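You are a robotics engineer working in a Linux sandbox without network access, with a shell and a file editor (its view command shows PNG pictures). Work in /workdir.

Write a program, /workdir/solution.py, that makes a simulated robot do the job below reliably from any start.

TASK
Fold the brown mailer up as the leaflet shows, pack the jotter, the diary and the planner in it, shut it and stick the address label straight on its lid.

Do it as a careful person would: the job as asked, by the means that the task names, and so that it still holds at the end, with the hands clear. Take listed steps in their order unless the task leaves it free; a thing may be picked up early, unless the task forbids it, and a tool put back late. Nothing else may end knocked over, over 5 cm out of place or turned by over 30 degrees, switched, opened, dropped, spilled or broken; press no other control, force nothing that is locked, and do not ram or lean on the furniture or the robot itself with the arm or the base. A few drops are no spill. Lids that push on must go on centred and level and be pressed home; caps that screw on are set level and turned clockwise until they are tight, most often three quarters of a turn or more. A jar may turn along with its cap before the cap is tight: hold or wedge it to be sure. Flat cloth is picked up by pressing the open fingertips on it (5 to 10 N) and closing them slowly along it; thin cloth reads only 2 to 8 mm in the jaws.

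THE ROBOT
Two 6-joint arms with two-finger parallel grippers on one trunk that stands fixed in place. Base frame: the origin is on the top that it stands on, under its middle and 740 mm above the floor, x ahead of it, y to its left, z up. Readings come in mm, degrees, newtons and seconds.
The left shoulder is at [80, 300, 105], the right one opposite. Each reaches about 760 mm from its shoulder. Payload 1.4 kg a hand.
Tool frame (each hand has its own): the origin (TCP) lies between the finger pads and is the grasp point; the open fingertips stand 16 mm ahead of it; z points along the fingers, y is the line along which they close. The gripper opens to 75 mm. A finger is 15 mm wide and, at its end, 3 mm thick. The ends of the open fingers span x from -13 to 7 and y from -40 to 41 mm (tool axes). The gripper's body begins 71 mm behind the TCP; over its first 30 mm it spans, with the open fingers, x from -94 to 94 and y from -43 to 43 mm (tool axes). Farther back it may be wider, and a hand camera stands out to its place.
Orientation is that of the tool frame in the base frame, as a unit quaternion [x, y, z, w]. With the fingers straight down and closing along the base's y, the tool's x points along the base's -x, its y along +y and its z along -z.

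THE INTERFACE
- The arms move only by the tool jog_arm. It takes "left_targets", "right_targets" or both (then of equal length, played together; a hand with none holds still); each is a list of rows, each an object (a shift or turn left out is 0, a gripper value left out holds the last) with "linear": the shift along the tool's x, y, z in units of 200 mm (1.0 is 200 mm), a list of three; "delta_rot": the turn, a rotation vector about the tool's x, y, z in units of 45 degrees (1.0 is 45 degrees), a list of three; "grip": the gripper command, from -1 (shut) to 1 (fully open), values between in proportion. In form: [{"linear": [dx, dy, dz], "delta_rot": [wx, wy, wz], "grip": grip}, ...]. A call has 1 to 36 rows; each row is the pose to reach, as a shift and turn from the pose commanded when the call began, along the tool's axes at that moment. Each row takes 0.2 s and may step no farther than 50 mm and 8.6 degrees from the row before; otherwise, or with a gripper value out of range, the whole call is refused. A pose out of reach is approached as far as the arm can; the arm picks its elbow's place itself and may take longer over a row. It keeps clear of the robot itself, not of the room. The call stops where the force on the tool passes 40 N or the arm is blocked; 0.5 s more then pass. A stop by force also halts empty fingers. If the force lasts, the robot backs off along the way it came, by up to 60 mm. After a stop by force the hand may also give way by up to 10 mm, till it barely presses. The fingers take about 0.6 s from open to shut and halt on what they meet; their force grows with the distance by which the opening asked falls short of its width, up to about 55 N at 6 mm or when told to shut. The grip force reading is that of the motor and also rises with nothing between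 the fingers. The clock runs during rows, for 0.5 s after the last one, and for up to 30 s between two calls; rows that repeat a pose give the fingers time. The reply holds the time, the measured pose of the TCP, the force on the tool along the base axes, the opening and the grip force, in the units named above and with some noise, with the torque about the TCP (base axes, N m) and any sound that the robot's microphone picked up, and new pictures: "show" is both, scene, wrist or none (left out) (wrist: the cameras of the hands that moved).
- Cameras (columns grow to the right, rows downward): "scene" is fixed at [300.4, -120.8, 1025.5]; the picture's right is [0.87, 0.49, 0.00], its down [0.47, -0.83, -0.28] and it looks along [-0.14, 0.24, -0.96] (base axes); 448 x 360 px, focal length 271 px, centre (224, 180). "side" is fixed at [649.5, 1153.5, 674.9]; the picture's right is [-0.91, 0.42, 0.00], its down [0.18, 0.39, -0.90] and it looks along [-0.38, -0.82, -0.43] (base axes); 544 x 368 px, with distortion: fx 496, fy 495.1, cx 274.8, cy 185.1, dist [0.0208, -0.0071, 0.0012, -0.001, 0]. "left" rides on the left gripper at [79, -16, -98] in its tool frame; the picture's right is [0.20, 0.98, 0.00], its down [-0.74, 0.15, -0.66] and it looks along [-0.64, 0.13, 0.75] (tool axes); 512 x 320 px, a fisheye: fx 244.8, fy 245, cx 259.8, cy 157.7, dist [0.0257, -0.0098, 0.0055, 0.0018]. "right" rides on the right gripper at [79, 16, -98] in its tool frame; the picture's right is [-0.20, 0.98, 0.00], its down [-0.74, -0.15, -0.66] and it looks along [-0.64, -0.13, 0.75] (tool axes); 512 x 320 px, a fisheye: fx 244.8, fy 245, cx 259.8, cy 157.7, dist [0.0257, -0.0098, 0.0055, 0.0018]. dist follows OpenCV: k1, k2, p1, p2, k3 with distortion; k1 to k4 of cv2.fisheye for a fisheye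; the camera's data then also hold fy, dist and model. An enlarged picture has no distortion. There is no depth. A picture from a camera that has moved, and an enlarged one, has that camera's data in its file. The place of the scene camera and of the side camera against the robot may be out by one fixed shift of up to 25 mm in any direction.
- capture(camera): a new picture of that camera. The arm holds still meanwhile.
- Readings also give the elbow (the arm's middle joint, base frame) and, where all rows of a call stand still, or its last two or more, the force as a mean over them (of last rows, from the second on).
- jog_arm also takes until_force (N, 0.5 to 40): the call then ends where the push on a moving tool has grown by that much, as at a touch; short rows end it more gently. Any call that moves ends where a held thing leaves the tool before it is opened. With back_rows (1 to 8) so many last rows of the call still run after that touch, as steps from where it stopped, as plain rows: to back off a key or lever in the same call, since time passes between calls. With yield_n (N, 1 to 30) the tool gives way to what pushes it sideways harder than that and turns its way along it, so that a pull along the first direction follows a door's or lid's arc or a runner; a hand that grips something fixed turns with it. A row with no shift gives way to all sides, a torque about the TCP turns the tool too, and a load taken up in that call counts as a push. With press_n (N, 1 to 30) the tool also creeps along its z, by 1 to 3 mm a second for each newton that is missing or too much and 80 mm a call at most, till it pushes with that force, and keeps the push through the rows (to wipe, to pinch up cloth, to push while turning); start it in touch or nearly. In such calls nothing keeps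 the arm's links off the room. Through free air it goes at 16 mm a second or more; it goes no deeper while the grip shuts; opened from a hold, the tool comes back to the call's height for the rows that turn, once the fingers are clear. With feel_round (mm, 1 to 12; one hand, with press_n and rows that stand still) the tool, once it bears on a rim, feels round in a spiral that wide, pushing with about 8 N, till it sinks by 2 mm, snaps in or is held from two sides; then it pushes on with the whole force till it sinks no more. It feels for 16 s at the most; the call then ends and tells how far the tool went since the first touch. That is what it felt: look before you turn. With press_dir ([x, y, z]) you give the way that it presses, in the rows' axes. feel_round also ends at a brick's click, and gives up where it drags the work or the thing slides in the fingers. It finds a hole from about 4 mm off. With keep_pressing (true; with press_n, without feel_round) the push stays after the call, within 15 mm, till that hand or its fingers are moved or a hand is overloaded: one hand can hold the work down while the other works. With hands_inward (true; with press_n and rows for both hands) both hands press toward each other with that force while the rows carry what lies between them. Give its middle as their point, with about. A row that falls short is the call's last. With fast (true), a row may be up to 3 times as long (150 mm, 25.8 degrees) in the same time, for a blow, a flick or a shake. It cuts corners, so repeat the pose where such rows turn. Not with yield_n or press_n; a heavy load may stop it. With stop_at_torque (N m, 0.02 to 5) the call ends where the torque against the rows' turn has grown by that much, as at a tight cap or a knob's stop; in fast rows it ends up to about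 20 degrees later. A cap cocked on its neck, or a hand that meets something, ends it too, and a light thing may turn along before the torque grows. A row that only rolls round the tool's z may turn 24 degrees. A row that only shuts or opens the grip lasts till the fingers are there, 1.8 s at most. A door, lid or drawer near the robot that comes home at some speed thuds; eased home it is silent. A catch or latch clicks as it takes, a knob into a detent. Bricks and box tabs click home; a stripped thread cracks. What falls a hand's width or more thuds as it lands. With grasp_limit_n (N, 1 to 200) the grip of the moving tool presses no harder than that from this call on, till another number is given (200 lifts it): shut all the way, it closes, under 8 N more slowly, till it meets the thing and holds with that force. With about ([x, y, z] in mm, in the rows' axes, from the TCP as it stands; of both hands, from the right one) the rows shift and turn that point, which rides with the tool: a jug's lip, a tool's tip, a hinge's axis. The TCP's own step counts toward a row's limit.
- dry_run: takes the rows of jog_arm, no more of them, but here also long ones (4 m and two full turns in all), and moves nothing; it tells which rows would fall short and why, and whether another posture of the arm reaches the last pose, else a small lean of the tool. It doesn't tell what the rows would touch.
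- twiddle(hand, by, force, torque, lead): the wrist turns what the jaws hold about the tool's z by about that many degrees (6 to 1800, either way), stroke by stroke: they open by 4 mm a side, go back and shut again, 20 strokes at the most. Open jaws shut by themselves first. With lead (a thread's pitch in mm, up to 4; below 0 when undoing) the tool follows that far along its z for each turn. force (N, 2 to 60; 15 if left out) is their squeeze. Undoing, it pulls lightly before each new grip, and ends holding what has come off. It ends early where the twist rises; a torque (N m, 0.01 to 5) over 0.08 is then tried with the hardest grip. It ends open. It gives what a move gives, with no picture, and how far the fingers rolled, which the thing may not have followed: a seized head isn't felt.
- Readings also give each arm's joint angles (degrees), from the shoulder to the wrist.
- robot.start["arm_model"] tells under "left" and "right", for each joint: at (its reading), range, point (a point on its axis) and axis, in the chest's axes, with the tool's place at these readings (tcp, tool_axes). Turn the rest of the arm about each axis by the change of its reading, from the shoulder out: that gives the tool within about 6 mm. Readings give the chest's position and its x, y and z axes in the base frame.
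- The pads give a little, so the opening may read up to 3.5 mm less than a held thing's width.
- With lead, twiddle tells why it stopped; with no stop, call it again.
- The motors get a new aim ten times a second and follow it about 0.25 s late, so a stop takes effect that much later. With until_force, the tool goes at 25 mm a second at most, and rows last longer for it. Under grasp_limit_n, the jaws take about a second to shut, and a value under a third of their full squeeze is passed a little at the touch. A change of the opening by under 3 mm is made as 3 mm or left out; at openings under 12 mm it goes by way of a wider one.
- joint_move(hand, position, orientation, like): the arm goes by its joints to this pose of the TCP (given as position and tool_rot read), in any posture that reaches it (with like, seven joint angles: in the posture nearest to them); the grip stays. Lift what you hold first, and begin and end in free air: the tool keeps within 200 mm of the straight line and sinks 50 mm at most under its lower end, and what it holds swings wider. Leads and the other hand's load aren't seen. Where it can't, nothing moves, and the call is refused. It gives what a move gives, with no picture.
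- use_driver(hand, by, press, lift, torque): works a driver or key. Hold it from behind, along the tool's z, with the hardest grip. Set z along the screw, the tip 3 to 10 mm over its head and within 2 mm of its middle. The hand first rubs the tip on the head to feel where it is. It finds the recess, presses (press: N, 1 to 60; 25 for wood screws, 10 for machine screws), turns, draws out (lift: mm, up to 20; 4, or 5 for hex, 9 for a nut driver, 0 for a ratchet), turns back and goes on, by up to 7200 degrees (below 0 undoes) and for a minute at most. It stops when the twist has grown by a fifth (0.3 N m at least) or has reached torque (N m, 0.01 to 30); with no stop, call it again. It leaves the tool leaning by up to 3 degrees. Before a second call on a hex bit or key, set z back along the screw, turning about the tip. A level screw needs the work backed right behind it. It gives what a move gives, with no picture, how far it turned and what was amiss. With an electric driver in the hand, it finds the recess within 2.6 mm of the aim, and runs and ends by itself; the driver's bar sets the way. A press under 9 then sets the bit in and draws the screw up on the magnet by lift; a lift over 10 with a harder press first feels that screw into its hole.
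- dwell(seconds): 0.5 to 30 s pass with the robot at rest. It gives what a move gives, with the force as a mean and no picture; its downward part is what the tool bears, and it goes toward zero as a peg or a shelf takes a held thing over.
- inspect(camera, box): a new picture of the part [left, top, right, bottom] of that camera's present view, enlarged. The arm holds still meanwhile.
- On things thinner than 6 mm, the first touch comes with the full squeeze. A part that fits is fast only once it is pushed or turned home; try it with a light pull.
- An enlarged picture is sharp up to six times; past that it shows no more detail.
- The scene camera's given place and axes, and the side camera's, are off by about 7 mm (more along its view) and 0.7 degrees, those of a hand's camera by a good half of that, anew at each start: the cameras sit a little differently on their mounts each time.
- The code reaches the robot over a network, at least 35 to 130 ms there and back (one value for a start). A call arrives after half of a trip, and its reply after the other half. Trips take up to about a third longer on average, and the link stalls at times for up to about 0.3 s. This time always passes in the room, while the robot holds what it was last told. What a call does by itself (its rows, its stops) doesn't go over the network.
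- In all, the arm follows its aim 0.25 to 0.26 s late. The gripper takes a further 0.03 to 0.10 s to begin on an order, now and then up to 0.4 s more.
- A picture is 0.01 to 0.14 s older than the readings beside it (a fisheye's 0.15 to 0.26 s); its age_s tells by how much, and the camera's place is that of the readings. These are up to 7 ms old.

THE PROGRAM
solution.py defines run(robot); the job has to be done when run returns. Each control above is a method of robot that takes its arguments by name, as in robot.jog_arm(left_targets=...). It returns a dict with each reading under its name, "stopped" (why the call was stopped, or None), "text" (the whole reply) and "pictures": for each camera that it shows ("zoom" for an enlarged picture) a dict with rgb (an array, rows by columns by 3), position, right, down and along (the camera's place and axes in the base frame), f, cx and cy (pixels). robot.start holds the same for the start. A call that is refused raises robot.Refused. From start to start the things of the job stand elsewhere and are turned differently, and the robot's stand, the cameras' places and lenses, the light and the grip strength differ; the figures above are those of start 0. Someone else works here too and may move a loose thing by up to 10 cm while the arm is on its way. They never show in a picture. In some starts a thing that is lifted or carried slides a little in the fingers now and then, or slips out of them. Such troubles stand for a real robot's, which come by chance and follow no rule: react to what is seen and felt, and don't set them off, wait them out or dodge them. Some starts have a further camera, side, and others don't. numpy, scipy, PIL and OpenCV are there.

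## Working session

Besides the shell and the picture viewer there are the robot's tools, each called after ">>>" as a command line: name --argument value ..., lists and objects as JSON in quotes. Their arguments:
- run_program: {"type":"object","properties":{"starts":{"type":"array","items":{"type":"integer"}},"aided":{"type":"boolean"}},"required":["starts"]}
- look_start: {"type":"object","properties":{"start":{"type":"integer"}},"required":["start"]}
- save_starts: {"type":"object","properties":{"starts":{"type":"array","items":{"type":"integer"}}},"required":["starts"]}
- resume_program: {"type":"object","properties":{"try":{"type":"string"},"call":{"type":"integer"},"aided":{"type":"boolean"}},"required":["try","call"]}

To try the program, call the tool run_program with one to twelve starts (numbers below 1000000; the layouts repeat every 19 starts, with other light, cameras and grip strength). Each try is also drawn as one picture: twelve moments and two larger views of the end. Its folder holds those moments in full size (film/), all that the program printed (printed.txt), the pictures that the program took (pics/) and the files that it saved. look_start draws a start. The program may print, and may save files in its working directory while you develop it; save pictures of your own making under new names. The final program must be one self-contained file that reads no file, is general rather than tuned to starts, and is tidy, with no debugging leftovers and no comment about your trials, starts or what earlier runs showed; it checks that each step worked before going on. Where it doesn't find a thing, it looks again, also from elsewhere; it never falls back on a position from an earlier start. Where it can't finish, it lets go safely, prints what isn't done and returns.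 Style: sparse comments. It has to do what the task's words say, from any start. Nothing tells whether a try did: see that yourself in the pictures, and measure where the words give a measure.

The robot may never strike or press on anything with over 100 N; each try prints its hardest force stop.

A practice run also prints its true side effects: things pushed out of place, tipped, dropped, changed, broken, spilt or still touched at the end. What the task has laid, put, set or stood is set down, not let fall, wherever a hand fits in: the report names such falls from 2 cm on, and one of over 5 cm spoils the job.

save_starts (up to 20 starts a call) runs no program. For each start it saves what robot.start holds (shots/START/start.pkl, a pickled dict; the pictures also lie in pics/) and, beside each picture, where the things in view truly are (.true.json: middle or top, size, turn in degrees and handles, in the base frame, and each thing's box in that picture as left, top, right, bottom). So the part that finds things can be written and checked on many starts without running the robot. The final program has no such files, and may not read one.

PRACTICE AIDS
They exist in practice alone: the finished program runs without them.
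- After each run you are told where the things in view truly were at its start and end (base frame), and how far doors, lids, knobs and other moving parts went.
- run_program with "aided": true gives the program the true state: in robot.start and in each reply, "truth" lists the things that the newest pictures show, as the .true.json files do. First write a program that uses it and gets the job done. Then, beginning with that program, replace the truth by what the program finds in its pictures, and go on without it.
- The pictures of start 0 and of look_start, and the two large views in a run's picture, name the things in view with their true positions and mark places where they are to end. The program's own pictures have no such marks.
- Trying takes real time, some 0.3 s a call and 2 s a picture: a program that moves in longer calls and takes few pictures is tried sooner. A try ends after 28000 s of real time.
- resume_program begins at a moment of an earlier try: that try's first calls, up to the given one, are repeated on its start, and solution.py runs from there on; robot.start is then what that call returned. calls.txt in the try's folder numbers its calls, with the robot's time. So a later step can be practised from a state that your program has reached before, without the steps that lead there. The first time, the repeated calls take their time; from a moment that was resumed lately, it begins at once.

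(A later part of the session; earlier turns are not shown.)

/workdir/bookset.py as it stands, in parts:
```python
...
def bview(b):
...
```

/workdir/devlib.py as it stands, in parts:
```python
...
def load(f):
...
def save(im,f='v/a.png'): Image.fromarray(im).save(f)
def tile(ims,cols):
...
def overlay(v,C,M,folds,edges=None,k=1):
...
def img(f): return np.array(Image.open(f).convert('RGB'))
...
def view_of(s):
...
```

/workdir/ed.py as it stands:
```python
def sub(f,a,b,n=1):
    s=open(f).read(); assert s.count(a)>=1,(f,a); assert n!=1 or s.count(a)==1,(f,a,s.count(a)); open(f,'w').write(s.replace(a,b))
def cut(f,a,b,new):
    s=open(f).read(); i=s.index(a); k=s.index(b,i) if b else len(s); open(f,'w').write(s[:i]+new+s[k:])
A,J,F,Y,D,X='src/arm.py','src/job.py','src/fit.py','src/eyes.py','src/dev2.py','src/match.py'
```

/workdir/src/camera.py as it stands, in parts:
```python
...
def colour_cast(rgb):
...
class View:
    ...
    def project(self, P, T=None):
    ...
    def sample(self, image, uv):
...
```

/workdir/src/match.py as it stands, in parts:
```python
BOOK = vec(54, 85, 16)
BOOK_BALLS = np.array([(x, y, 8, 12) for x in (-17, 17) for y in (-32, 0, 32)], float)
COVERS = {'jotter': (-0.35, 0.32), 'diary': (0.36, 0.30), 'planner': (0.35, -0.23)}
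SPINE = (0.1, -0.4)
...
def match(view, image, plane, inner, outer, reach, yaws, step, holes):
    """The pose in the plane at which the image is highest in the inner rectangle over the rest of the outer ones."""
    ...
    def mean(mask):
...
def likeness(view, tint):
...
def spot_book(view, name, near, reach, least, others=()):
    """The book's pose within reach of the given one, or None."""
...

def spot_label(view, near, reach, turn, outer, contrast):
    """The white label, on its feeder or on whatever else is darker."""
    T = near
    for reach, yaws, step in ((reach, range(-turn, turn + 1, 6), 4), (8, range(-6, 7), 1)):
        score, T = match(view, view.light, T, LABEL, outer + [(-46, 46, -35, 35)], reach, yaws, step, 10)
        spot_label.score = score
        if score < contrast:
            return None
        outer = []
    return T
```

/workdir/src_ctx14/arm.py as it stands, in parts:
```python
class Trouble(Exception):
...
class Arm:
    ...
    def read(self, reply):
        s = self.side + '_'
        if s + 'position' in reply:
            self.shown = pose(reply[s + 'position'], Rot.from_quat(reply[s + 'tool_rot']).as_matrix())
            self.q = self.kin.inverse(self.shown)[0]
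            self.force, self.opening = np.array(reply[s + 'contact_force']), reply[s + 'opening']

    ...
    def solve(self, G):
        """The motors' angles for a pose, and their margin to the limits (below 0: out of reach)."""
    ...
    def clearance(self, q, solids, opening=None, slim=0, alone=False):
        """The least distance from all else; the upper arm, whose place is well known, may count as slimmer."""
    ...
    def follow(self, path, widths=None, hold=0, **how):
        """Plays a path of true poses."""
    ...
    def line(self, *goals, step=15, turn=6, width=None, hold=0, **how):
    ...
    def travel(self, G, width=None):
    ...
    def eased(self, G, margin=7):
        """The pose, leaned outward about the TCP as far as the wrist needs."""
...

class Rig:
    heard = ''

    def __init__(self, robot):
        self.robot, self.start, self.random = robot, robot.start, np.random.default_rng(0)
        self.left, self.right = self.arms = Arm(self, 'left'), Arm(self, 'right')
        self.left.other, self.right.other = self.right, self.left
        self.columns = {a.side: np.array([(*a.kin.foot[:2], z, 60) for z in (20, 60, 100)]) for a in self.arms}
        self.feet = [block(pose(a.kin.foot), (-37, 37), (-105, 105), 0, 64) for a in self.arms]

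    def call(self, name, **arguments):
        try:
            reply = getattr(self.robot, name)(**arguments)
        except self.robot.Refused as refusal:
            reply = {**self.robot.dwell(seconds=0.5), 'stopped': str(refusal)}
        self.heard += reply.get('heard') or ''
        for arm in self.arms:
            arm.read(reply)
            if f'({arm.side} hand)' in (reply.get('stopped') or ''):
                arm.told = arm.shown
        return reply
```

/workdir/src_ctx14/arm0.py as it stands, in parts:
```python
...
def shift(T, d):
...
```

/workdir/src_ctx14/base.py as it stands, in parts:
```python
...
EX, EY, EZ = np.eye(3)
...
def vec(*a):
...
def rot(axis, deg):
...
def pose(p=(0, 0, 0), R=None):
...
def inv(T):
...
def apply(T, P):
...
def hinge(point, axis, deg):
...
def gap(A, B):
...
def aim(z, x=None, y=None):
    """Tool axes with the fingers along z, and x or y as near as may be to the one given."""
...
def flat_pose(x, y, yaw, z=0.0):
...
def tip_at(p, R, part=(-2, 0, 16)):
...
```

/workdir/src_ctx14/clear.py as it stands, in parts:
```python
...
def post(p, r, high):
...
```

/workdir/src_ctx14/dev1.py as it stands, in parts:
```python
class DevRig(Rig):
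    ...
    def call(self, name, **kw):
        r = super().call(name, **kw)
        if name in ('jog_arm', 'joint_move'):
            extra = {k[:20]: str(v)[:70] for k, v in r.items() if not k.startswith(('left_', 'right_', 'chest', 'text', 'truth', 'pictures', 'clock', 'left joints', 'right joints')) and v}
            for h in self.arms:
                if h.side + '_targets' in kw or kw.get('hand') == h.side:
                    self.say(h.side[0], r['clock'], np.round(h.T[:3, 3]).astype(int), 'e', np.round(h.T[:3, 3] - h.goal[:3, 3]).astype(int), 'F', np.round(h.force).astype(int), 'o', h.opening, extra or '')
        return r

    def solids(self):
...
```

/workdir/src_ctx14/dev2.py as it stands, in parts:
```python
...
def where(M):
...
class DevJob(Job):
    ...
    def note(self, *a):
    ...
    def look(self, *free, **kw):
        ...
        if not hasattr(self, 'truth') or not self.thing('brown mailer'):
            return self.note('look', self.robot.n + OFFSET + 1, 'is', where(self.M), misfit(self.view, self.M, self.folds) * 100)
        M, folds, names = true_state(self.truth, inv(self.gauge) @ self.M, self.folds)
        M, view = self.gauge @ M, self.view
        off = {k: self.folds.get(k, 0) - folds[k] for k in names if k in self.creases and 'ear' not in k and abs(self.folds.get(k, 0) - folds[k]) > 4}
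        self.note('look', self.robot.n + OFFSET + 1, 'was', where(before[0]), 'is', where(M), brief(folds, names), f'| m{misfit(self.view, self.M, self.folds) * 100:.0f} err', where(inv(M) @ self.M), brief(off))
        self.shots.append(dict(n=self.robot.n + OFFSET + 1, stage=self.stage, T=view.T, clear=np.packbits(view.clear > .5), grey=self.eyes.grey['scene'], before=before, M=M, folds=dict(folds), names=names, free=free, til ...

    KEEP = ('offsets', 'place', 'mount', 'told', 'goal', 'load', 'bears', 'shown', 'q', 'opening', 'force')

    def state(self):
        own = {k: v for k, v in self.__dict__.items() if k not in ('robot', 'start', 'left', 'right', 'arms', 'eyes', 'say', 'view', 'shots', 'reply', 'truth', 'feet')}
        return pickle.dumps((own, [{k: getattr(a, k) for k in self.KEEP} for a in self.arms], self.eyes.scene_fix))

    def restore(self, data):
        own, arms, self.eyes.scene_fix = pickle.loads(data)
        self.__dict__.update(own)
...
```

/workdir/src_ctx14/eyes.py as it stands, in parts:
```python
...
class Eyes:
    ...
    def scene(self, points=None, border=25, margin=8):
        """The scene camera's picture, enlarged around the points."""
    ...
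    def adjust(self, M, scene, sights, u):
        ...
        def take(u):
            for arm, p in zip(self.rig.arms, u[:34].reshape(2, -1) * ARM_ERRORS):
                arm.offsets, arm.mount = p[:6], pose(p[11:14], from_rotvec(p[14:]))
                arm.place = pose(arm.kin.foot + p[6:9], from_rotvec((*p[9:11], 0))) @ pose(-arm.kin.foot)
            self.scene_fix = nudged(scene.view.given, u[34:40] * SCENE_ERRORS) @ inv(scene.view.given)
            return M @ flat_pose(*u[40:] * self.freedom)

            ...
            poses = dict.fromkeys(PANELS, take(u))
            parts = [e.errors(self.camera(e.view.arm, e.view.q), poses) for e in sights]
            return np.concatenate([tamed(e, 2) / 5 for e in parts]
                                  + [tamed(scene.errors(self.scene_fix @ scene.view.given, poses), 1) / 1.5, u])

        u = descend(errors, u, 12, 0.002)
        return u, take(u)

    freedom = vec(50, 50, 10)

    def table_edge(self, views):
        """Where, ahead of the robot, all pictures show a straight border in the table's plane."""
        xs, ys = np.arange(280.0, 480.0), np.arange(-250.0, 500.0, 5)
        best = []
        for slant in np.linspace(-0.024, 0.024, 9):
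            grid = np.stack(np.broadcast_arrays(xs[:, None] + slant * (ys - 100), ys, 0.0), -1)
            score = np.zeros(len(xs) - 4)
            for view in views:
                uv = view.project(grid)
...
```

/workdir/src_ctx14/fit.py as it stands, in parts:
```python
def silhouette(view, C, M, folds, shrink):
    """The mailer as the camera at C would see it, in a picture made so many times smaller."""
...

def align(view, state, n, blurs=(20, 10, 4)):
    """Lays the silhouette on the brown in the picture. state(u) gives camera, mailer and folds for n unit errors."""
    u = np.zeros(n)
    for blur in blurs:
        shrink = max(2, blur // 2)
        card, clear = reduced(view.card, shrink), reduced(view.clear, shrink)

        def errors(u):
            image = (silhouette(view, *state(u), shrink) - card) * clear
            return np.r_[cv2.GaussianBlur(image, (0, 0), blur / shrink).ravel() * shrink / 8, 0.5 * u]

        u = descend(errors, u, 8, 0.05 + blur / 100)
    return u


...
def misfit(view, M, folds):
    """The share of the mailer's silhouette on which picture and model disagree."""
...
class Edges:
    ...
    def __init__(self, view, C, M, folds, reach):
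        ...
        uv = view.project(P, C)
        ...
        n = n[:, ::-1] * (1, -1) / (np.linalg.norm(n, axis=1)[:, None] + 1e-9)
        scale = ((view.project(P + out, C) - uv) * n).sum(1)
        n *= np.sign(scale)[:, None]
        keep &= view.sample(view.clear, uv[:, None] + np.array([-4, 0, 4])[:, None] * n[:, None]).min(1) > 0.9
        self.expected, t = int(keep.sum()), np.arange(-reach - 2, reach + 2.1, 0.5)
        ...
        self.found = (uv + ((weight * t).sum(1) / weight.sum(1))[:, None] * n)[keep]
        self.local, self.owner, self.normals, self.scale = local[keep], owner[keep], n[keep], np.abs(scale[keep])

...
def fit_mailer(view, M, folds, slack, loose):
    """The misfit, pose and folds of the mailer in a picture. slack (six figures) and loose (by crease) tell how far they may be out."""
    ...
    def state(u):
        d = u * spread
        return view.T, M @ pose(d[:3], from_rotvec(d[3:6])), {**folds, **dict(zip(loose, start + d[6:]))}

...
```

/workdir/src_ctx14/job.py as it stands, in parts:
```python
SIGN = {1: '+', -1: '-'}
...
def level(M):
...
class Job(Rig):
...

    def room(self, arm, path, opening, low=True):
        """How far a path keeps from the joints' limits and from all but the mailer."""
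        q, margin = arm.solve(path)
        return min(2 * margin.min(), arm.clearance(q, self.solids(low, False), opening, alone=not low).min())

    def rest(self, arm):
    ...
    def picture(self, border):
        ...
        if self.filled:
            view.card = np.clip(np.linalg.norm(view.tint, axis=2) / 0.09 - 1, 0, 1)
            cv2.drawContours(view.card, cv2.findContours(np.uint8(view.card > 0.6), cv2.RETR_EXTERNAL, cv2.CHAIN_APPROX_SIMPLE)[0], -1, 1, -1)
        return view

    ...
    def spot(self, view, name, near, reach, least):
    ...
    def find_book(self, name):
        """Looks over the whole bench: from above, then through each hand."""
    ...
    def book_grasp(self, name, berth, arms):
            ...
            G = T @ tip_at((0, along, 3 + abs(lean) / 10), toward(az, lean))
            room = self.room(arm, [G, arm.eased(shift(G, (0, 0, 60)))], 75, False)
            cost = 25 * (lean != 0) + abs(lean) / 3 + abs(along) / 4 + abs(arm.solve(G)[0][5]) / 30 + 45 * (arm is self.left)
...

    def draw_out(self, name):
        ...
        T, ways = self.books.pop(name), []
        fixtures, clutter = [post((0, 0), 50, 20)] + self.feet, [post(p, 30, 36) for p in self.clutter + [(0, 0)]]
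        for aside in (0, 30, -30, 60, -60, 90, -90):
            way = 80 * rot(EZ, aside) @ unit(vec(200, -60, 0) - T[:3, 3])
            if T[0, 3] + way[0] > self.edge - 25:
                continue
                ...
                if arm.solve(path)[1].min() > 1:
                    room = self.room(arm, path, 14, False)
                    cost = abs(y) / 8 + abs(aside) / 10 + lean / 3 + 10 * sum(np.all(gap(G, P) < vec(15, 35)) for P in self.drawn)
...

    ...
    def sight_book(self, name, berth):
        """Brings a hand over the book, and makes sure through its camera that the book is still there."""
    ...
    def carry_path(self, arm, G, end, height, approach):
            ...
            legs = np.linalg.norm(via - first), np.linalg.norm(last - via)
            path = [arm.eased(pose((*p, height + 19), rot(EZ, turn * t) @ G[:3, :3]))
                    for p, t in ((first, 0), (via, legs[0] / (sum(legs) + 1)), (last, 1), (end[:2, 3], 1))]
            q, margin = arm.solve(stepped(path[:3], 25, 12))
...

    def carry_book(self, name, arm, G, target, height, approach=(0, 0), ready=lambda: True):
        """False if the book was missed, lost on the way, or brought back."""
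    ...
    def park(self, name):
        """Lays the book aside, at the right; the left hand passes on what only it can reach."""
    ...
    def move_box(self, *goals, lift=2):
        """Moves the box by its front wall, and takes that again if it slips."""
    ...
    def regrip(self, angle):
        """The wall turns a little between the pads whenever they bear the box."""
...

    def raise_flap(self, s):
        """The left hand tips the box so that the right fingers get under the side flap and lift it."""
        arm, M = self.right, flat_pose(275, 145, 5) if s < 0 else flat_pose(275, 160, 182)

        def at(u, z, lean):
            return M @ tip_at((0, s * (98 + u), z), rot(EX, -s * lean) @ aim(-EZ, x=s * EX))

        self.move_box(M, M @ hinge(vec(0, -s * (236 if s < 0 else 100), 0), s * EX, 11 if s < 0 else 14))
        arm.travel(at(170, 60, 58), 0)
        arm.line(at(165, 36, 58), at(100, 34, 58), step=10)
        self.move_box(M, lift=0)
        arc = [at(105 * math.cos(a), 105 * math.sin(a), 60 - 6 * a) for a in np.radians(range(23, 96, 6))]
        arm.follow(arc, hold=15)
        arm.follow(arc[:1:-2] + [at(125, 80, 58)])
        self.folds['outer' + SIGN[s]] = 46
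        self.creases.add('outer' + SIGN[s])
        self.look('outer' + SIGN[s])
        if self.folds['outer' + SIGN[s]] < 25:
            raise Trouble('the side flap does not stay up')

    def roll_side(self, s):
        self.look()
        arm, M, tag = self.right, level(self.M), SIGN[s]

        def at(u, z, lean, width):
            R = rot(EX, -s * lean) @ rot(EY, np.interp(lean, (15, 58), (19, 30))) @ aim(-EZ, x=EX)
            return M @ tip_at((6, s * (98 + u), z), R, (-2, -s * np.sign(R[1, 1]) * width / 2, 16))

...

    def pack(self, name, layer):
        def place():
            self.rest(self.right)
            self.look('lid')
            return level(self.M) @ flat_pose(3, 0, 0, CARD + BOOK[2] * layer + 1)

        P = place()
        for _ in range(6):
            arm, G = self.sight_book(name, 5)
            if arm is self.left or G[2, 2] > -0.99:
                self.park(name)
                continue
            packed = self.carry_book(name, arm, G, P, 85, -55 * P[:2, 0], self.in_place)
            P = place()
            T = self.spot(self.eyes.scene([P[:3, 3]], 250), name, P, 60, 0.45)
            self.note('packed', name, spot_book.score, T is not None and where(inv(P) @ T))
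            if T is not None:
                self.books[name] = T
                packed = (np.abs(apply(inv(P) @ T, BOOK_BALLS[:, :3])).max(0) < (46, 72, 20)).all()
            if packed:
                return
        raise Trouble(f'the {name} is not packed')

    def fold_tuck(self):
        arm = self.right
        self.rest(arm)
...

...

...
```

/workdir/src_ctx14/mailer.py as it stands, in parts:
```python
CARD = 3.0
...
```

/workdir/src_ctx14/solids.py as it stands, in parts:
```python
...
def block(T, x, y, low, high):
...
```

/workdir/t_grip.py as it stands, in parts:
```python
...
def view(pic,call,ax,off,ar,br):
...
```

View /workdir/v/a.png

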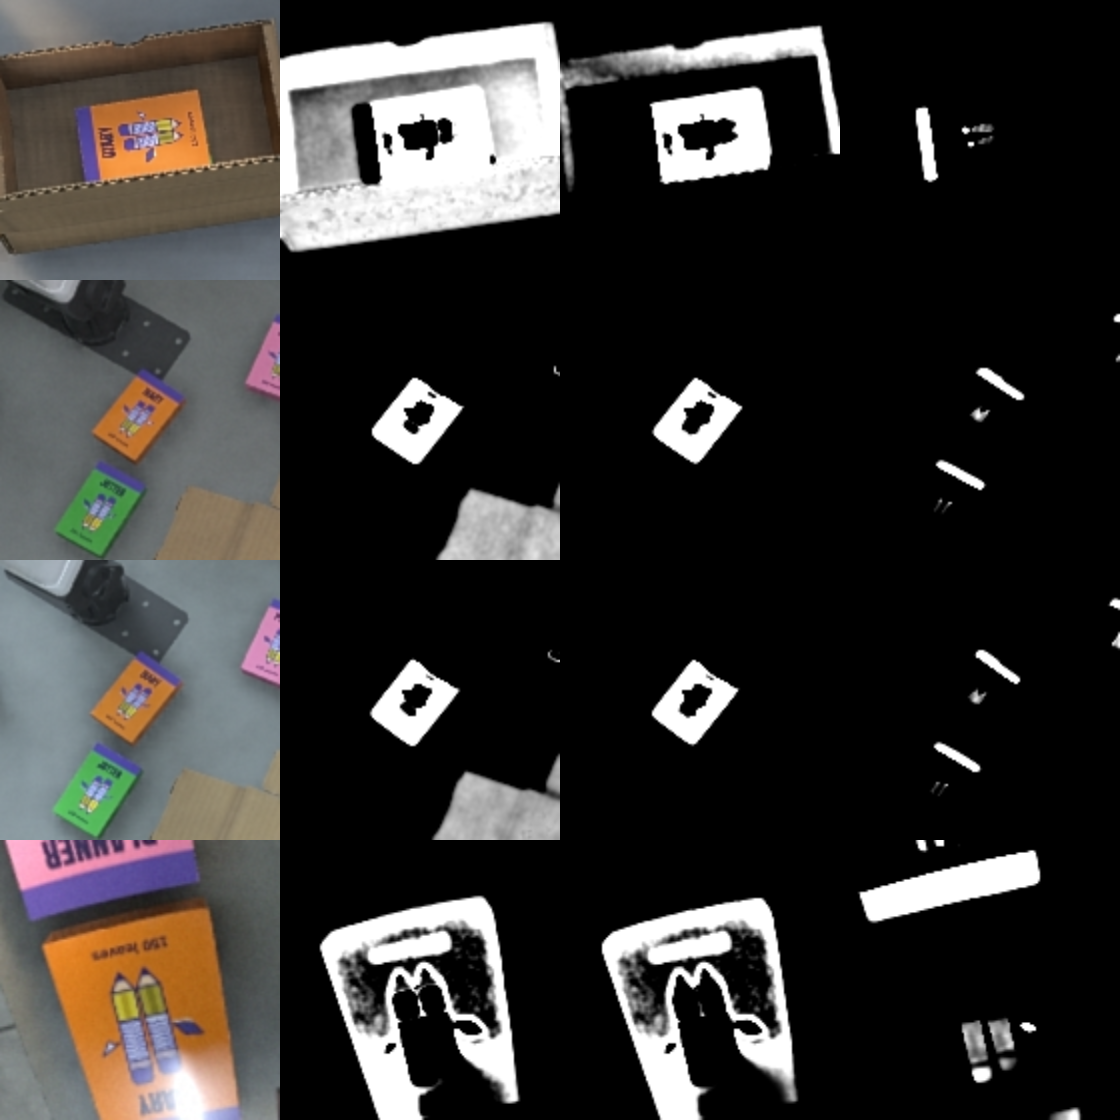

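```bash
cd /workdir && diff src_ctx14/match.py src/match.py; grep -n "^def likeness\|^SPINE\|^COVERS" src/*.py
```

```text
47,50c47,50
<     covers = [likeness(view, COVERS[name])]
<     if name == 'diary':  # its orange differs from the card only in strength, which depends on the light
<         covers = [covers[0] * np.clip((view.tint[..., 0] - floor) / 0.08, 0, 1) for floor in (0.24, 0.4)]
<     spine, top = 0.7 * likeness(view, SPINE), pose((0, 0, 13))
---
>     covers, purple, top = [likeness(view, COVERS[name])], likeness(view, SPINE), pose((0, 0, 13))
>     if name == 'diary':  # its orange is stronger than the card's, by how much depends on the light; in glare it is redder
>         covers = [covers[0] * np.clip(np.maximum((view.tint[..., 0] - floor) / 0.08, view.red / 0.04 - 1.5), 0, 1) for floor in (0.24, 0.4, 0.55)]
>     spine = 0.7 * purple
61c61,63
<     return T @ inv(top) if score > least else None
---
>     face = view.project(apply(T, [(x, y, 0) for x in range(-24, 25, 3) for y in range(-42, 43, 3)]))
>     spot_book.purple = view.sample(purple, face).mean()
>     return T @ inv(top) if score > least and (name != 'diary' or view.sample(purple, face).mean() > 0.03) else None
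src/match.py:3:COVERS = {'jotter': (-0.35, 0.32), 'diary': (0.36, 0.30), 'planner': (0.35, -0.23)}
src/match.py:4:SPINE = (0.1, -0.4)
src/match.py:39:def likeness(view, tint):
```

```bash
cd /workdir && cat >> t_x.py <<'E'
b=[b for b in B if (b['run'],b['n'])==('083_start61',43)][0]
t=b['truth']['diary']; v=bview(b); near=flat_pose(*t['centre'][:2],t['yaw'],13)
l=likeness(v,COVERS['diary']); sp=.7*likeness(v,SPINE)
c1=l*np.clip((v.tint[...,0]-.24)/.08,0,1); c2=l*np.clip(np.maximum((v.tint[...,0]-.24)/.08,v.red/.04-1.5),0,1)
print(np.abs(c1-c2).sum(), (c2-c1>.01).sum())
for c in (c1,c2):
    print(match(v,np.maximum(c,sp),near,(-27,27,-43,43),[(-35,35,-51,51)],60,range(0,180,10),4,30)[0])
import inspect; print(spot_book.__code__.co_consts[:5], spot_book.__code__.co_firstlineno)
E
python3 t_x.py | tail -5; grep -n "spot_book" src/dev.py src/model.py
```

```text
0.8021325 0.5836581 0.6216961 [-0.  0.]
52.455383 133
0.61952233
0.5734426
("The book's pose within reach of the given one, or None.", (0, 0, 13), 'diary', (0.24, 0.4, 0.55), 0) 45
```

```bash
cd /workdir && cat > e1.py <<'E'
from ed import *
sub(X,"""    covers, purple, top = [likeness(view, COVERS[name])], likeness(view, SPINE), pose((0, 0, 13))
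    if name == 'diary':  # its orange is stronger than the card's, by how much depends on the light; in glare it is redder
        covers = [covers[0] * np.clip(np.maximum((view.tint[..., 0] - floor) / 0.08, view.red / 0.04 - 1.5), 0, 1) for floor in (0.24, 0.4, 0.55)]
""","""    covers, purple, top = [likeness(view, COVERS[name])], likeness(view, SPINE), pose((0, 0, 13))
    if name == 'diary':  # its orange is stronger than the card's, by how much depends on the light; in glare it is redder
        orange, glare = np.maximum(covers[0], likeness(view, DEEP_ORANGE)), cv2.medianBlur(covers[0] * np.clip(view.red / 0.04 - 1.5, 0, 1), 5)
        covers = [np.maximum(orange * np.clip((view.tint[..., 0] - floor) / 0.08, 0, 1), glare) for floor in (0.24, 0.4)]
""")
sub(X,"SPINE = (0.1, -0.4)","SPINE, DEEP_ORANGE = (0.1, -0.4), (0.5, 0.9)")
E
python3 e1.py; cat > t_x.py <<'E'
from bookset import *
from multiprocessing import Pool
import devlib
g=dict(devlib.__dict__); exec(open('src_ctx14/match.py').read(),g)
B=[b for b in pickle.load(open('v/books.pkl','rb')) if b['name']=='diary']
def one(b):
    t=b['truth'].get(b['name'])
    if not t: return None
    v=bview(b); near=flat_pose(*t['centre'][:2],t['yaw'],t['centre'][2]-8); spot_book.purple=-1
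    o=[flat_pose(*t['centre'][:2],t['yaw'],t['centre'][2]-8) for k,t in b['truth'].items() if k in('jotter','planner') and t['centre'][2]<10]
    T=spot_book(v,b['name'],near,60,0.3,o); T0=g['spot_book'](v,b['name'],near,60,0.3,o)
    return b['kind'],b['run'],b['n'],g['spot_book'].score,spot_book.score,spot_book.purple,-1 if T is None or T0 is None else gap(T,T0)[0]
if __name__=='__main__':
    R=[r for r in Pool(2).map(one,B) if r]
    for r in R:
        if r[1]!='079_start11' and (r[4]<.6 or r[5]<.05 or abs(r[4]-r[3])>.07 or r[6]>4): print(*r[:3],np.round(np.array(r[3:6])*100),round(r[6]))
    print(np.percentile([r[5]*100 for r in R],[5,10,50,90]))
E
time python3 t_x.py
```

```text
packed 079_start10 313 [59. 73. 14.] 6
sight 079_start13 60 [62. 62.  1.] -1
sight 079_start14 71 [77. 71.  9.] 9
sight 079_start14 304 [77. 74. 10.] 8
packed 079_start14 317 [62. 60.  7.] 8
sight 079_start15 287 [70. 78. 17.] 0
packed 079_start15 298 [59. 68. 16.] 3
sight 079_start16 310 [74. 82. 12.] 1
packed 079_start16 321 [67. 59. 10.] 7
packed 079_start2 337 [60. 50. 11.] 7
packed 079_start9 302 [68. 63.  7.] 10
sight 080_start19 62 [83. 82. 16.] 6
sight 080_start20 60 [81. 73. 10.] 5
packed 080_start20 320 [89. 72. 12.] 0
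sight 080_start22 64 [81. 76. 13.] 5
find 080_start27 64 [39. 39.  6.] 0
sight 080_start27 70 [57. 65.  8.] 3
sight 080_start29 60 [74. 76. 12.] 7
packed 081_start40 334 [52. 52.  6.] 0
find 081_start41 45 [82. 75. 12.] 0
packed 081_start45 314 [75. 83. 14.] 2
sight 081_start46 58 [77. 73. 13.] 6
find 081_start47 161 [74. 79. 16.] 4
sight 081_start48 59 [81. 78. 13.] 6
packed 081_start50 313 [  28.   28. -100.] -1
packed 083_start57 332 [46. 82. 10.] 2
packed 083_start61 328 [71. 73. 15.] 5
sight 083_start63 58 [75. 74. 10.] 11
sight 083_start63 337 [64. 66.  4.] 3
[ 3.8  7.  13.1 17.8]
real	0m18.783s
user	0m35.970s
sys	0m0.454s
```

```bash
cd /workdir && cat > e1.py <<'E'
from ed import *
sub(X,"""        orange, glare = np.maximum(covers[0], likeness(view, DEEP_ORANGE)), cv2.medianBlur(covers[0] * np.clip(view.red / 0.04 - 1.5, 0, 1), 5)
        covers = [np.maximum(orange * np.clip((view.tint[..., 0] - floor) / 0.08, 0, 1), glare) for floor in (0.24, 0.4)]
""","""        glare = cv2.medianBlur(covers[0] * np.clip(view.red / 0.04 - 1.5, 0, 1), 5)
        covers = [np.maximum(covers[0] * np.clip((view.tint[..., 0] - floor) / 0.08, 0, 1), glare) for floor in (0.24, 0.4)]
""")
sub(X,"SPINE, DEEP_ORANGE = (0.1, -0.4), (0.5, 0.9)","SPINE = (0.1, -0.4)")
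cut(X,"    face = view.project","def spot_label",'''    face = view.project(apply(T, [(x, y, 0) for x in range(-24, 25, 3) for y in range(-45, 46, 3)]))
    spineless = name == 'diary' and view.sample(purple, face).mean() < 0.025 and view.sample(view.clear, face).mean() > 0.85
    spot_book.score = score * (-1 if spineless else 1)
    return T @ inv(top) if score > least and not spineless else None


''')
E
python3 e1.py; sed -i 's/spot_book.purple=-1/spot_book.purple=1/' t_x.py; python3 t_x.py; grep -n "inspect\|capture" runs/082_start57/calls.txt | awk '$1+0>0' | sed -n '/^3[3-9][0-9]/p' | cut -c1-90 | head -40
```

```text
packed 079_start10 313 [ 59.  73. 100.] 6
sight 079_start14 71 [ 77.  71. 100.] 9
sight 079_start14 304 [ 77.  74. 100.] 8
packed 079_start14 317 [ 62.  60. 100.] 8
sight 079_start15 287 [ 70.  78. 100.] 0
packed 079_start15 298 [ 59.  68. 100.] 3
packed 079_start16 321 [ 67.  59. 100.] 7
packed 079_start2 337 [ 60.  50. 100.] 7
packed 079_start9 302 [ 68.  63. 100.] 10
sight 080_start19 62 [ 83.  82. 100.] 6
sight 080_start20 60 [ 81.  73. 100.] 5
packed 080_start20 320 [ 89.  72. 100.] 0
sight 080_start22 64 [ 81.  76. 100.] 5
find 080_start27 64 [ 39.  39. 100.] 0
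sight 080_start27 70 [ 57.  65. 100.] 3
sight 080_start29 60 [ 74.  76. 100.] 7
packed 081_start40 334 [ 52.  52. 100.] 0
find 081_start41 45 [ 82.  75. 100.] 0
packed 081_start45 314 [ 75.  83. 100.] 2
sight 081_start46 58 [ 77.  73. 100.] 6
sight 081_start48 59 [ 81.  78. 100.] 6
packed 081_start50 313 [ 28.  28. 100.] -1
packed 083_start57 332 [ 46.  82. 100.] 2
packed 083_start61 328 [ 71.  73. 100.] 5
sight 083_start63 58 [ 75.  74. 100.] 11
[100. 100. 100. 100.]
331:331 937.7 s inspect
336:336 952.5 s inspect
337:337 953.0 s inspect
341:341 959.9 s capture
355:355 1011.3 s capture
356:356 1011.5 s inspect
360:360 1022.6 s capture
370:370 1054.7 s capture
378:378 1075.2 s capture
379:379 1075.4 s inspect
382:382 1094.6 s capture
384:384 1101.0 s capture
386:386 1103.6 s capture
390:390 1112.0 s capture
394:394 1116.0 s capture
395:395 1116.3 s inspect
398:398 1127.2 s capture
```

```bash
cd /workdir && cat > t_x.py <<'E'
from bookset import *
import devlib
g=dict(devlib.__dict__); exec(open('src_ctx14/match.py').read(),g)
B=[b for b in pickle.load(open('v/books.pkl','rb')) if b['name']=='diary']
ims=[]
def draw(v,Ts):
    im=v.rgb.copy()
    for T,c in zip(Ts,((255,0,0),(0,255,255))):
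        if T is not None: cv2.polylines(im,[v.project(apply(T,[(-27,-43,15),(0,-43,15),(27,-43,15),(27,0,15),(27,43,15),(0,43,15),(-27,43,15),(-27,0,15)])).astype('i4')],True,c,1)
    return cv2.resize(im,(400,280))
for b in B:
    if (b['run'],b['n']) not in (('079_start14',71),('079_start14',304),('083_start63',58),('080_start29',60)): continue
    t=b['truth']['diary']; v=bview(b); near=flat_pose(*t['centre'][:2],t['yaw'],t['centre'][2]-8)
    o=[flat_pose(*t['centre'][:2],t['yaw'],t['centre'][2]-8) for k,t in b['truth'].items() if k in('jotter','planner') and t['centre'][2]<10]
    ims.append(draw(v,[g['spot_book'](v,'diary',near,60,.3,o),spot_book(v,'diary',near,60,.3,o)]))
d='runs/082_start57'
calls=[l.split() for l in open(d+'/calls.txt') if l[0].isdigit()]
fs=sorted([f for f in glob.glob(d+'/pics/*.png') if not os.path.basename(f).startswith('000')],key=lambda z:int(os.path.basename(z).split('_')[0]))
cs=[c for c in calls if c[3] in('inspect','capture')]; P={int(c[0]):f for c,f in zip(cs,fs[len(fs)-len(cs):])}
grey=colour_cast(img(d+'/pics/000_scene.png')) if os.path.exists(d+'/pics/000_scene.png') else colour_cast(img(P[min(P)]))
for n in [k for k in P if k>=337 and 'zoom' in P[k]][:8]:
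    v=bview(dict(file=P[n],grey=grey)); a=(flat_pose(275,80,0,20),60,.45) if n==337 else (flat_pose(170,-90,0),440,.35)
    T0=g['spot_book'](v,'diary',*a); T=spot_book(v,'diary',*a); print(n,g['spot_book'].score,spot_book.score); ims.append(draw(v,[T0,T]))
save(tile(ims,4))
E
python3 t_x.py
```

```text
337 0.422831 0.7691028
356 0.18192345 0.18428117
379 0.099801935 0.09980194
395 0.13823493 0.13823491
409 0.35887063 -0.35887063
414 0.20037465 0.20037465
439 5.9666956e-05 5.9666956e-05
440 0.0 0.0
```

View /workdir/v/a.png

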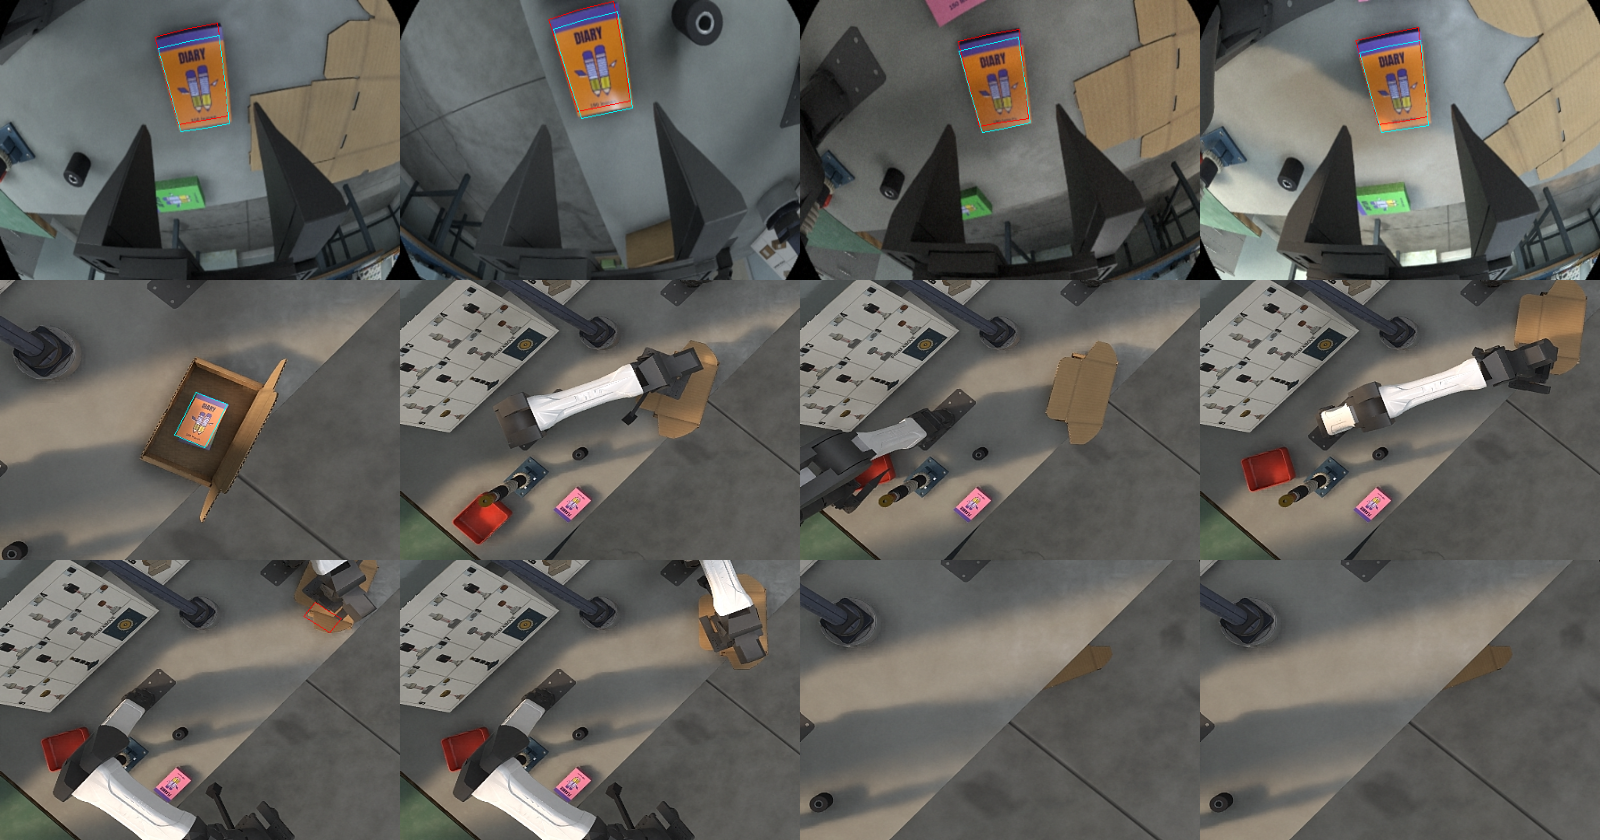

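```bash
cd /workdir && ls runs/083_start72; grep -n "^\[[0-9]*\] !" runs/083_start72/log.txt | cut -c1-230 | tail -12; grep -i -n "fall\|side eff" -r runs/083_start72/*.txt | cut -c1-300 | head
```

```text
calls.txt
ck.pkl
film
film.png
log.pkl
log.txt
pics
printed.txt
solution.py
62:[76] ! 169.0 [84, 78, 64] e [-217, 476, 0] 89 F [-1, -1, -1] o 0.0 {'stopped': 'stopped in row 7 (right hand): the held thing left the tool; the commanded pose is now the'}
202:[209] ! 592.6 [221, 71, 28] e [-3, 0, 8] 2 F [0, -1, 12] o 9.5 {'heard': 'click, click'}
266:[267] ! 765.8 [242, 60, 46] e [2, -2, 8] 1 F [0, -1, 2] o 13.0 {'stopped': 'stopped in row 33 (right hand): the held thing left the tool; the commanded pose is now th'}
269:[270] ! 770.7 [243, 59, 25] e [3, -2, 6] 1 F [-2, -1, 11] o 9.2 {'heard': 'click, click'}
369:[368] ! 1006.9 [295, -214, 104] e [23, -294, 0] 162 F [-1, 0, 0] o 0.0 {'stopped': 'stopped in row 8 (right hand): the held thing left the tool; the commanded pose is now the'}
430:[430] ! 1133.1 [300, -222, 103] e [28, -302, -1] 158 F [2, 0, 0] o 0.0 {'stopped': 'stopped in row 7 (right hand): the held thing left the tool; the commanded pose is now the'}
```

```bash
cd /workdir && cat > e1.py <<'E'
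from ed import *
sub(J,"""            view.card = np.clip(np.linalg.norm(view.tint, axis=2) / 0.09 - 1, 0, 1)
""","""            view.card = np.maximum(view.card, np.clip(np.linalg.norm(view.tint, axis=2) / 0.06 - 4, 0, 1))
""")
sub(J,'''    def room(self, arm, path, opening, low=True):
        """How far a path keeps from the joints' limits and from all but the mailer."""
        q, margin = arm.solve(path)
        return min(2 * margin.min(), arm.clearance(q, self.solids(low, False), opening, alone=not low).min())
''','''    def room(self, arm, path, opening, low=True, mailer=False):
        """How far a path keeps from the joints' limits and from the solids."""
        q, margin = arm.solve(path)
        return min(2 * margin.min(), arm.clearance(q, self.solids(low, mailer), opening, alone=not low).min())
''')
sub(J,"room = self.room(arm, [G, arm.eased(shift(G, (0, 0, 60)))], 75, False)","room = self.room(arm, [G, arm.eased(shift(G, (0, 0, 60)))], 75, False, self.filled)")
sub(J,"room = self.room(arm, path, 14, False)","room = self.room(arm, path, 14, False, self.filled)")
sub(J,"""        fixtures, clutter = [post((0, 0), 50, 20)] + self.feet, [post(p, 30, 36) for p in self.clutter + [(0, 0)]]
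""","""        fixtures, clutter = [post((0, 0), 50, 20)] + self.feet, [post(p, 30, 36) for p in self.clutter + [(0, 0)]]
        if self.filled:
            clutter.append(block(self.M, (-70, 70), (-108, 108), 0, 66))
""")
sub(J,"""        \"\"\"A level way over the table that keeps its distance; the last stretch comes along the approach, unturned.\"\"\"""","""        \"\"\"A low way over the table that keeps its distance and rises to the height; the last stretch comes along the approach, unturned.\"\"\"""")
sub(J,"""            path = [arm.eased(pose((*p, height + 19), rot(EZ, turn * t) @ G[:3, :3]))
""","""            path = [arm.eased(pose((*p, 19 + np.interp(np.linalg.norm(p - end[:2, 3]), (200, 300), (height, 45))), rot(EZ, turn * t) @ G[:3, :3]))
""")
cut(J,"    def pack(self","    def fold_tuck",'''    def pack(self, name, layer):
        def place():
            self.rest(self.right)
            self.look('lid')
            return level(self.M) @ flat_pose(3, 0, 0, CARD + BOOK[2] * layer + 1)

        P = place()
        for _ in range(7):
            if name not in self.books:
                self.find_book(name)
            if np.all(np.abs(apply(inv(P) @ self.books[name], BOOK_BALLS[:, :3]))[:, :2] < (50, 85)):
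                return self.books.pop(name)
            arm, G = self.sight_book(name, 5)
            if arm is self.left or G[2, 2] > -0.99:
                self.park(name)
                continue
            felt = self.carry_book(name, arm, G, P, 85, -55 * P[:2, 0], self.in_place)
            P = place()
            T = self.spot(self.eyes.scene([P[:3, 3]], 250), name, P, 60, 0.6 if felt else 0.45)
            self.note('packed', name, spot_book.score, T is not None and where(inv(P) @ T))
            if felt or T is not None:
                self.books[name] = P if T is None else T
        raise Trouble(f'the {name} is not packed')

''')
cut(J,"    def raise_flap(self","    def roll_side",'''    def raise_flap(self, s):
        """The left hand tips the box so that the right fingers get under the side flap and lift it."""
        arm, name, M = self.right, 'outer' + SIGN[s], flat_pose(275, 145, 5) if s < 0 else flat_pose(275, 160, 182)

        def at(u, z, lean):
            return M @ tip_at((0, s * (98 + u), z), rot(EX, -s * lean) @ aim(-EZ, x=s * EX))

        arc = [at(105 * math.cos(a), 105 * math.sin(a), 60 - 6 * a) for a in np.radians(range(23, 96, 6))]
        self.creases.add(name)
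        for more in (0, 3, 6):
            self.move_box(M, M @ hinge(vec(0, -s * (236 if s < 0 else 100), 0), s * EX, more + (11 if s < 0 else 14)))
            arm.travel(at(170, 60, 58), 0)
            arm.line(at(165, 36, 58), at(100, 34, 58), step=10)
            self.move_box(M, lift=0)
            arm.follow(arc, hold=15)
            arm.follow(arc[:1:-2] + [at(125, 80, 58)])
            self.folds[name] = 46
            self.rest(arm)
            self.look(name)
            self.note('flap', misfit(self.view, self.M, self.folds) * 100, misfit(self.view, self.M, {**self.folds, name: 3}) * 100)
            if self.folds[name] > 20 and misfit(self.view, self.M, self.folds) < misfit(self.view, self.M, {**self.folds, name: 3}):
                return
            self.folds[name] = 3
            self.regrip(self.folds['front'])
        raise Trouble('the side flap does not stay up')

''')
E
python3 e1.py; cat > t_x.py <<'E'
from devlib import *
from multiprocessing import Pool
S=pickle.load(open('v/looks.pkl','rb'))
S=[s for i,s in enumerate(S) if i%9==0 or (s['run'][-2:] in('57','72','63','20') and i%2==0)]
FILLED=('set_for_pack','pack','fold_tuck','fold_wing','set_for_cl','shut','turn','fetch','lay','press','check')
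def fill(v): cv2.drawContours(v.card, cv2.findContours(np.uint8(v.card > 0.6), cv2.RETR_EXTERNAL, cv2.CHAIN_APPROX_SIMPLE)[0], -1, 1, -1)
def one(s):
    v=view_of(s); f=s['stage'].startswith(FILLED); out=[]
    for new in (1,0):
        if new:
            if f: v.card=np.maximum(v.card, np.clip(np.linalg.norm(v.tint, axis=2) / 0.06 - 4, 0, 1)); fill(v)
        else:
            v.card=np.clip(np.minimum((v.brown - 0.35) / 0.35, (0.11 - np.abs(v.red)) / 0.04), 0, 1)
            if f: v.card=np.clip(np.linalg.norm(v.tint, axis=2) / 0.09 - 1, 0, 1); fill(v)
        out.append(misfit(v,*s['got'])*100)
    return s['run'],s['stage'],f,*out
if __name__=='__main__':
    R=Pool(2).map(one,S)
    for f in (0,1):
        a=np.array([r[3:] for r in R if r[2]==f]); print(f,len(a),np.percentile(a,[50,90,97,100],axis=0).T)
    for r in R:
        if r[3]>14 or r[3]>r[4]+4: print(r[:2],np.round(r[3:]))
E
time python3 t_x.py
```

```text
0 144 [[ 7.5 12.3 14.5 32.4]
 [ 7.1 11.8 13.3 30.6]]
1 89 [[ 6.8 12.  17.6 18.1]
 [ 7.4 19.1 21.7 30.2]]
('079_start10', 'fold_tuck') [18.  6.]
('079_start15', 'raise_front') [15. 11.]
('079_start16', 'raise_front') [16. 13.]
('079_start6', 'raise_front') [15. 12.]
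('080_start22', 'raise_front') [14. 11.]
('080_start26', 'fold_wing[1]') [16. 14.]
('080_start29', 'roll_side[-1]') [32. 31.]
('080_start33', 'raise_front') [16. 12.]
('081_start51', 'raise_front') [14. 11.]
('081_start52', 'raise_front') [14. 11.]
('083_start57', 'fold_tuck') [18. 30.]
('083_start72', "pack['jotter', 0]") [18. 26.]
('083_start72', "pack['jotter', 0]") [18. 26.]
real	0m2.557s
user	0m4.085s
sys	0m0.411s
```

```bash
cd /workdir && cat > t_y.py <<'E'
from t_x import *
R=[(one(s),s) for s in S if (s['run'],s['stage'][:9]) in (('079_start10','fold_tuck'),('083_start57','fold_tuck'),('083_start72',"pack['jot"),('080_start33','raise_fro'))]
R.sort(key=lambda r:-r[0][3]); seen=set(); ims=[]
for r,s in R:
    if s['run'] in seen: continue
    seen.add(s['run']); v=view_of(s)
    if r[2]: v.card=np.maximum(v.card, np.clip(np.linalg.norm(v.tint, axis=2) / 0.06 - 4, 0, 1)); fill(v)
    ims+=[overlay(v,v.T,*s['got']),np.uint8(v.card*200*v.clear+55*(1-v.clear))]
save(tile([cv2.resize(i,(380,305)) for i in ims],4))
E
python3 t_y.py
```

```text
(no output)
```

View /workdir/v/a.png

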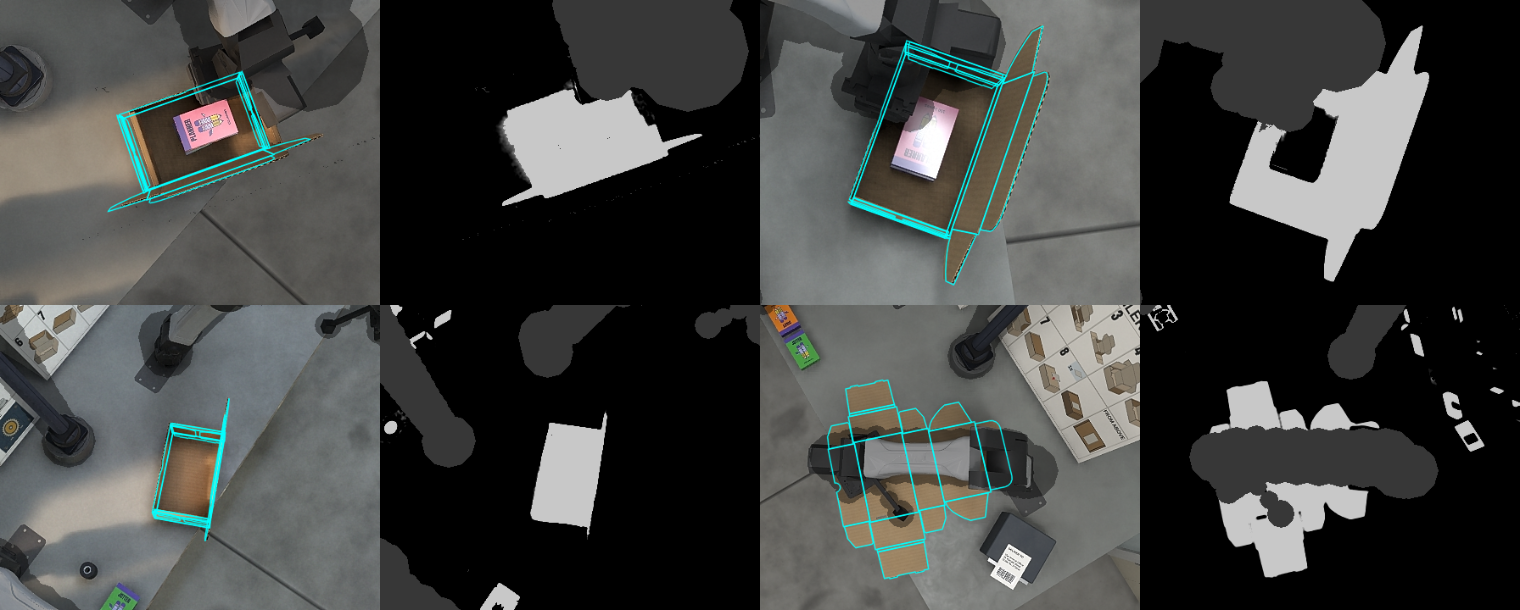

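```bash
cd /workdir && cat > e1.py <<'E'
from ed import *
cut(J,"        if self.filled:\n            view.card","        return view",'''        if self.filled:  # the books and the label are holes in the brown, which a hand may border on
            card = np.maximum(view.card, np.clip(np.linalg.norm(view.tint, axis=2) / 0.06 - 4, 0, 1))
            holes = enclosed((card > 0.6) | (view.clear < 0.5)) * silhouette(view, view.T, self.M, self.folds, 1)
            view.card = np.max([card, enclosed(card > 0.6), holes], 0)
''')
sub(F,"def align(view",'''def enclosed(mask):
    mask = np.uint8(mask)
    return np.float32(cv2.drawContours(mask, cv2.findContours(mask, cv2.RETR_EXTERNAL, cv2.CHAIN_APPROX_SIMPLE)[0], -1, 1, -1))


def align(view''')
sub(F,"        self.local, self.owner, self.normals, self.scale = local[keep], owner[keep], n[keep], np.abs(scale[keep])","        self.local, self.owner, self.normals = local[keep], owner[keep], n[keep]")
sub(F,"""        scale = ((view.project(P + out, C) - uv) * n).sum(1)
        n *= np.sign(scale)[:, None]
""","""        n *= np.sign(((view.project(P + out, C) - uv) * n).sum(1))[:, None]
""")
sub(Y,"""            return M @ flat_pose(*u[40:] * self.freedom)""","""            return M @ flat_pose(*u[40:] * (50, 50, 10))""")
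sub(Y,"""    freedom = vec(50, 50, 10)

""","")
sub(A,"""class Rig:
    heard = ''

    def __init__(self, robot):
        self.robot, self.start, self.random = robot, robot.start, np.random.default_rng(0)
""","""class Rig:
    def __init__(self, robot):
        self.robot, self.start, self.random, self.heard = robot, robot.start, np.random.default_rng(0), ''
""")
sub(A,"""            self.force, self.opening = np.array(reply[s + 'contact_force']), reply[s + 'opening']""","""            self.opening = reply[s + 'opening']""")
sub(D,"'F', np.round(h.force).astype(int)","'F', np.round(r.get(h.side + '_contact_force', (0, 0, 0))).astype(int)")
sub(D,", 'opening', 'force')",", 'opening')")
E
python3 e1.py; cat > t_x.py <<'E'
from devlib import *
from multiprocessing import Pool
import devlib
S=pickle.load(open('v/looks.pkl','rb'))
S=[s for i,s in enumerate(S) if i%8==0 or (s['run'][-2:] in('57','72') and i%3==0)]
FILLED=('set_for_pack','pack','fold_tuck','fold_wing','set_for_cl','shut','turn','fetch','lay','press','check')
def one(s):
    v=view_of(s); f=s['stage'].startswith(FILLED); M,folds=s['before']
    if f:
        card = np.maximum(v.card, np.clip(np.linalg.norm(v.tint, axis=2) / 0.06 - 4, 0, 1))
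        holes = enclosed((card > 0.6) | (v.clear < 0.5)) * silhouette(v, v.T, M, folds, 1)
        v.card = np.max([card, enclosed(card > 0.6), holes], 0)
    G,gf=s['got']; moved_={k for k in gf if abs(gf[k]-folds.get(k,0))>1e-6}
    loose={**{k:12 for k in s['free'] if k in moved_},**{k:3 for k in sorted(moved_-set(s['free']))}}
    wide=gap(M,G)[0]>30 or gap(M,G)[1]>20
    slack = ((60, 60) if wide else (15, 15)) + ((2, 2, 3) if s['tilted'] else (0, 0, 0)) + (15 if wide else 6,)
    m,N,nf=fit_mailer(v,M if s['tilted'] else level(M),folds,slack,loose)
    return s['run'],s['stage'],s['n'],f,m*100,*gap(N,s['M']),*gap(G,s['M'])
if __name__=='__main__':
    R=Pool(2).map(one,S)
    for f in (0,1):
        a=np.array([r[4:] for r in R if r[3]==f]); print(f,len(a)); print(np.percentile(a,[50,90,97,100],axis=0).T)
    for r in R:
        if r[4]>16 or r[5]>r[7]+2: print(r[:3],np.round(r[4:]))
E
time python3 t_x.py
```

```text
0 126
[[ 7.3 12.4 14.  15.2]
 [ 0.8  2.2  3.5 10.2]
 [ 0.3  0.7  1.2  4.9]
 [ 0.8  2.2  3.5 10.2]
 [ 0.3  0.7  1.2  4.9]]
1 82
[[ 5.5 10.6 11.8 17.4]
 [ 1.   3.1  3.3  3.9]
 [ 0.3  1.1  1.4 10.1]
 [ 1.   3.1  3.3  4. ]
 [ 0.3  1.1  1.4 10.1]]
('083_start72', "pack['jotter', 0]", 519) [17.  3.  2.  3.  2.]
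real	0m53.172s
user	1m44.258s
sys	0m0.698s
```

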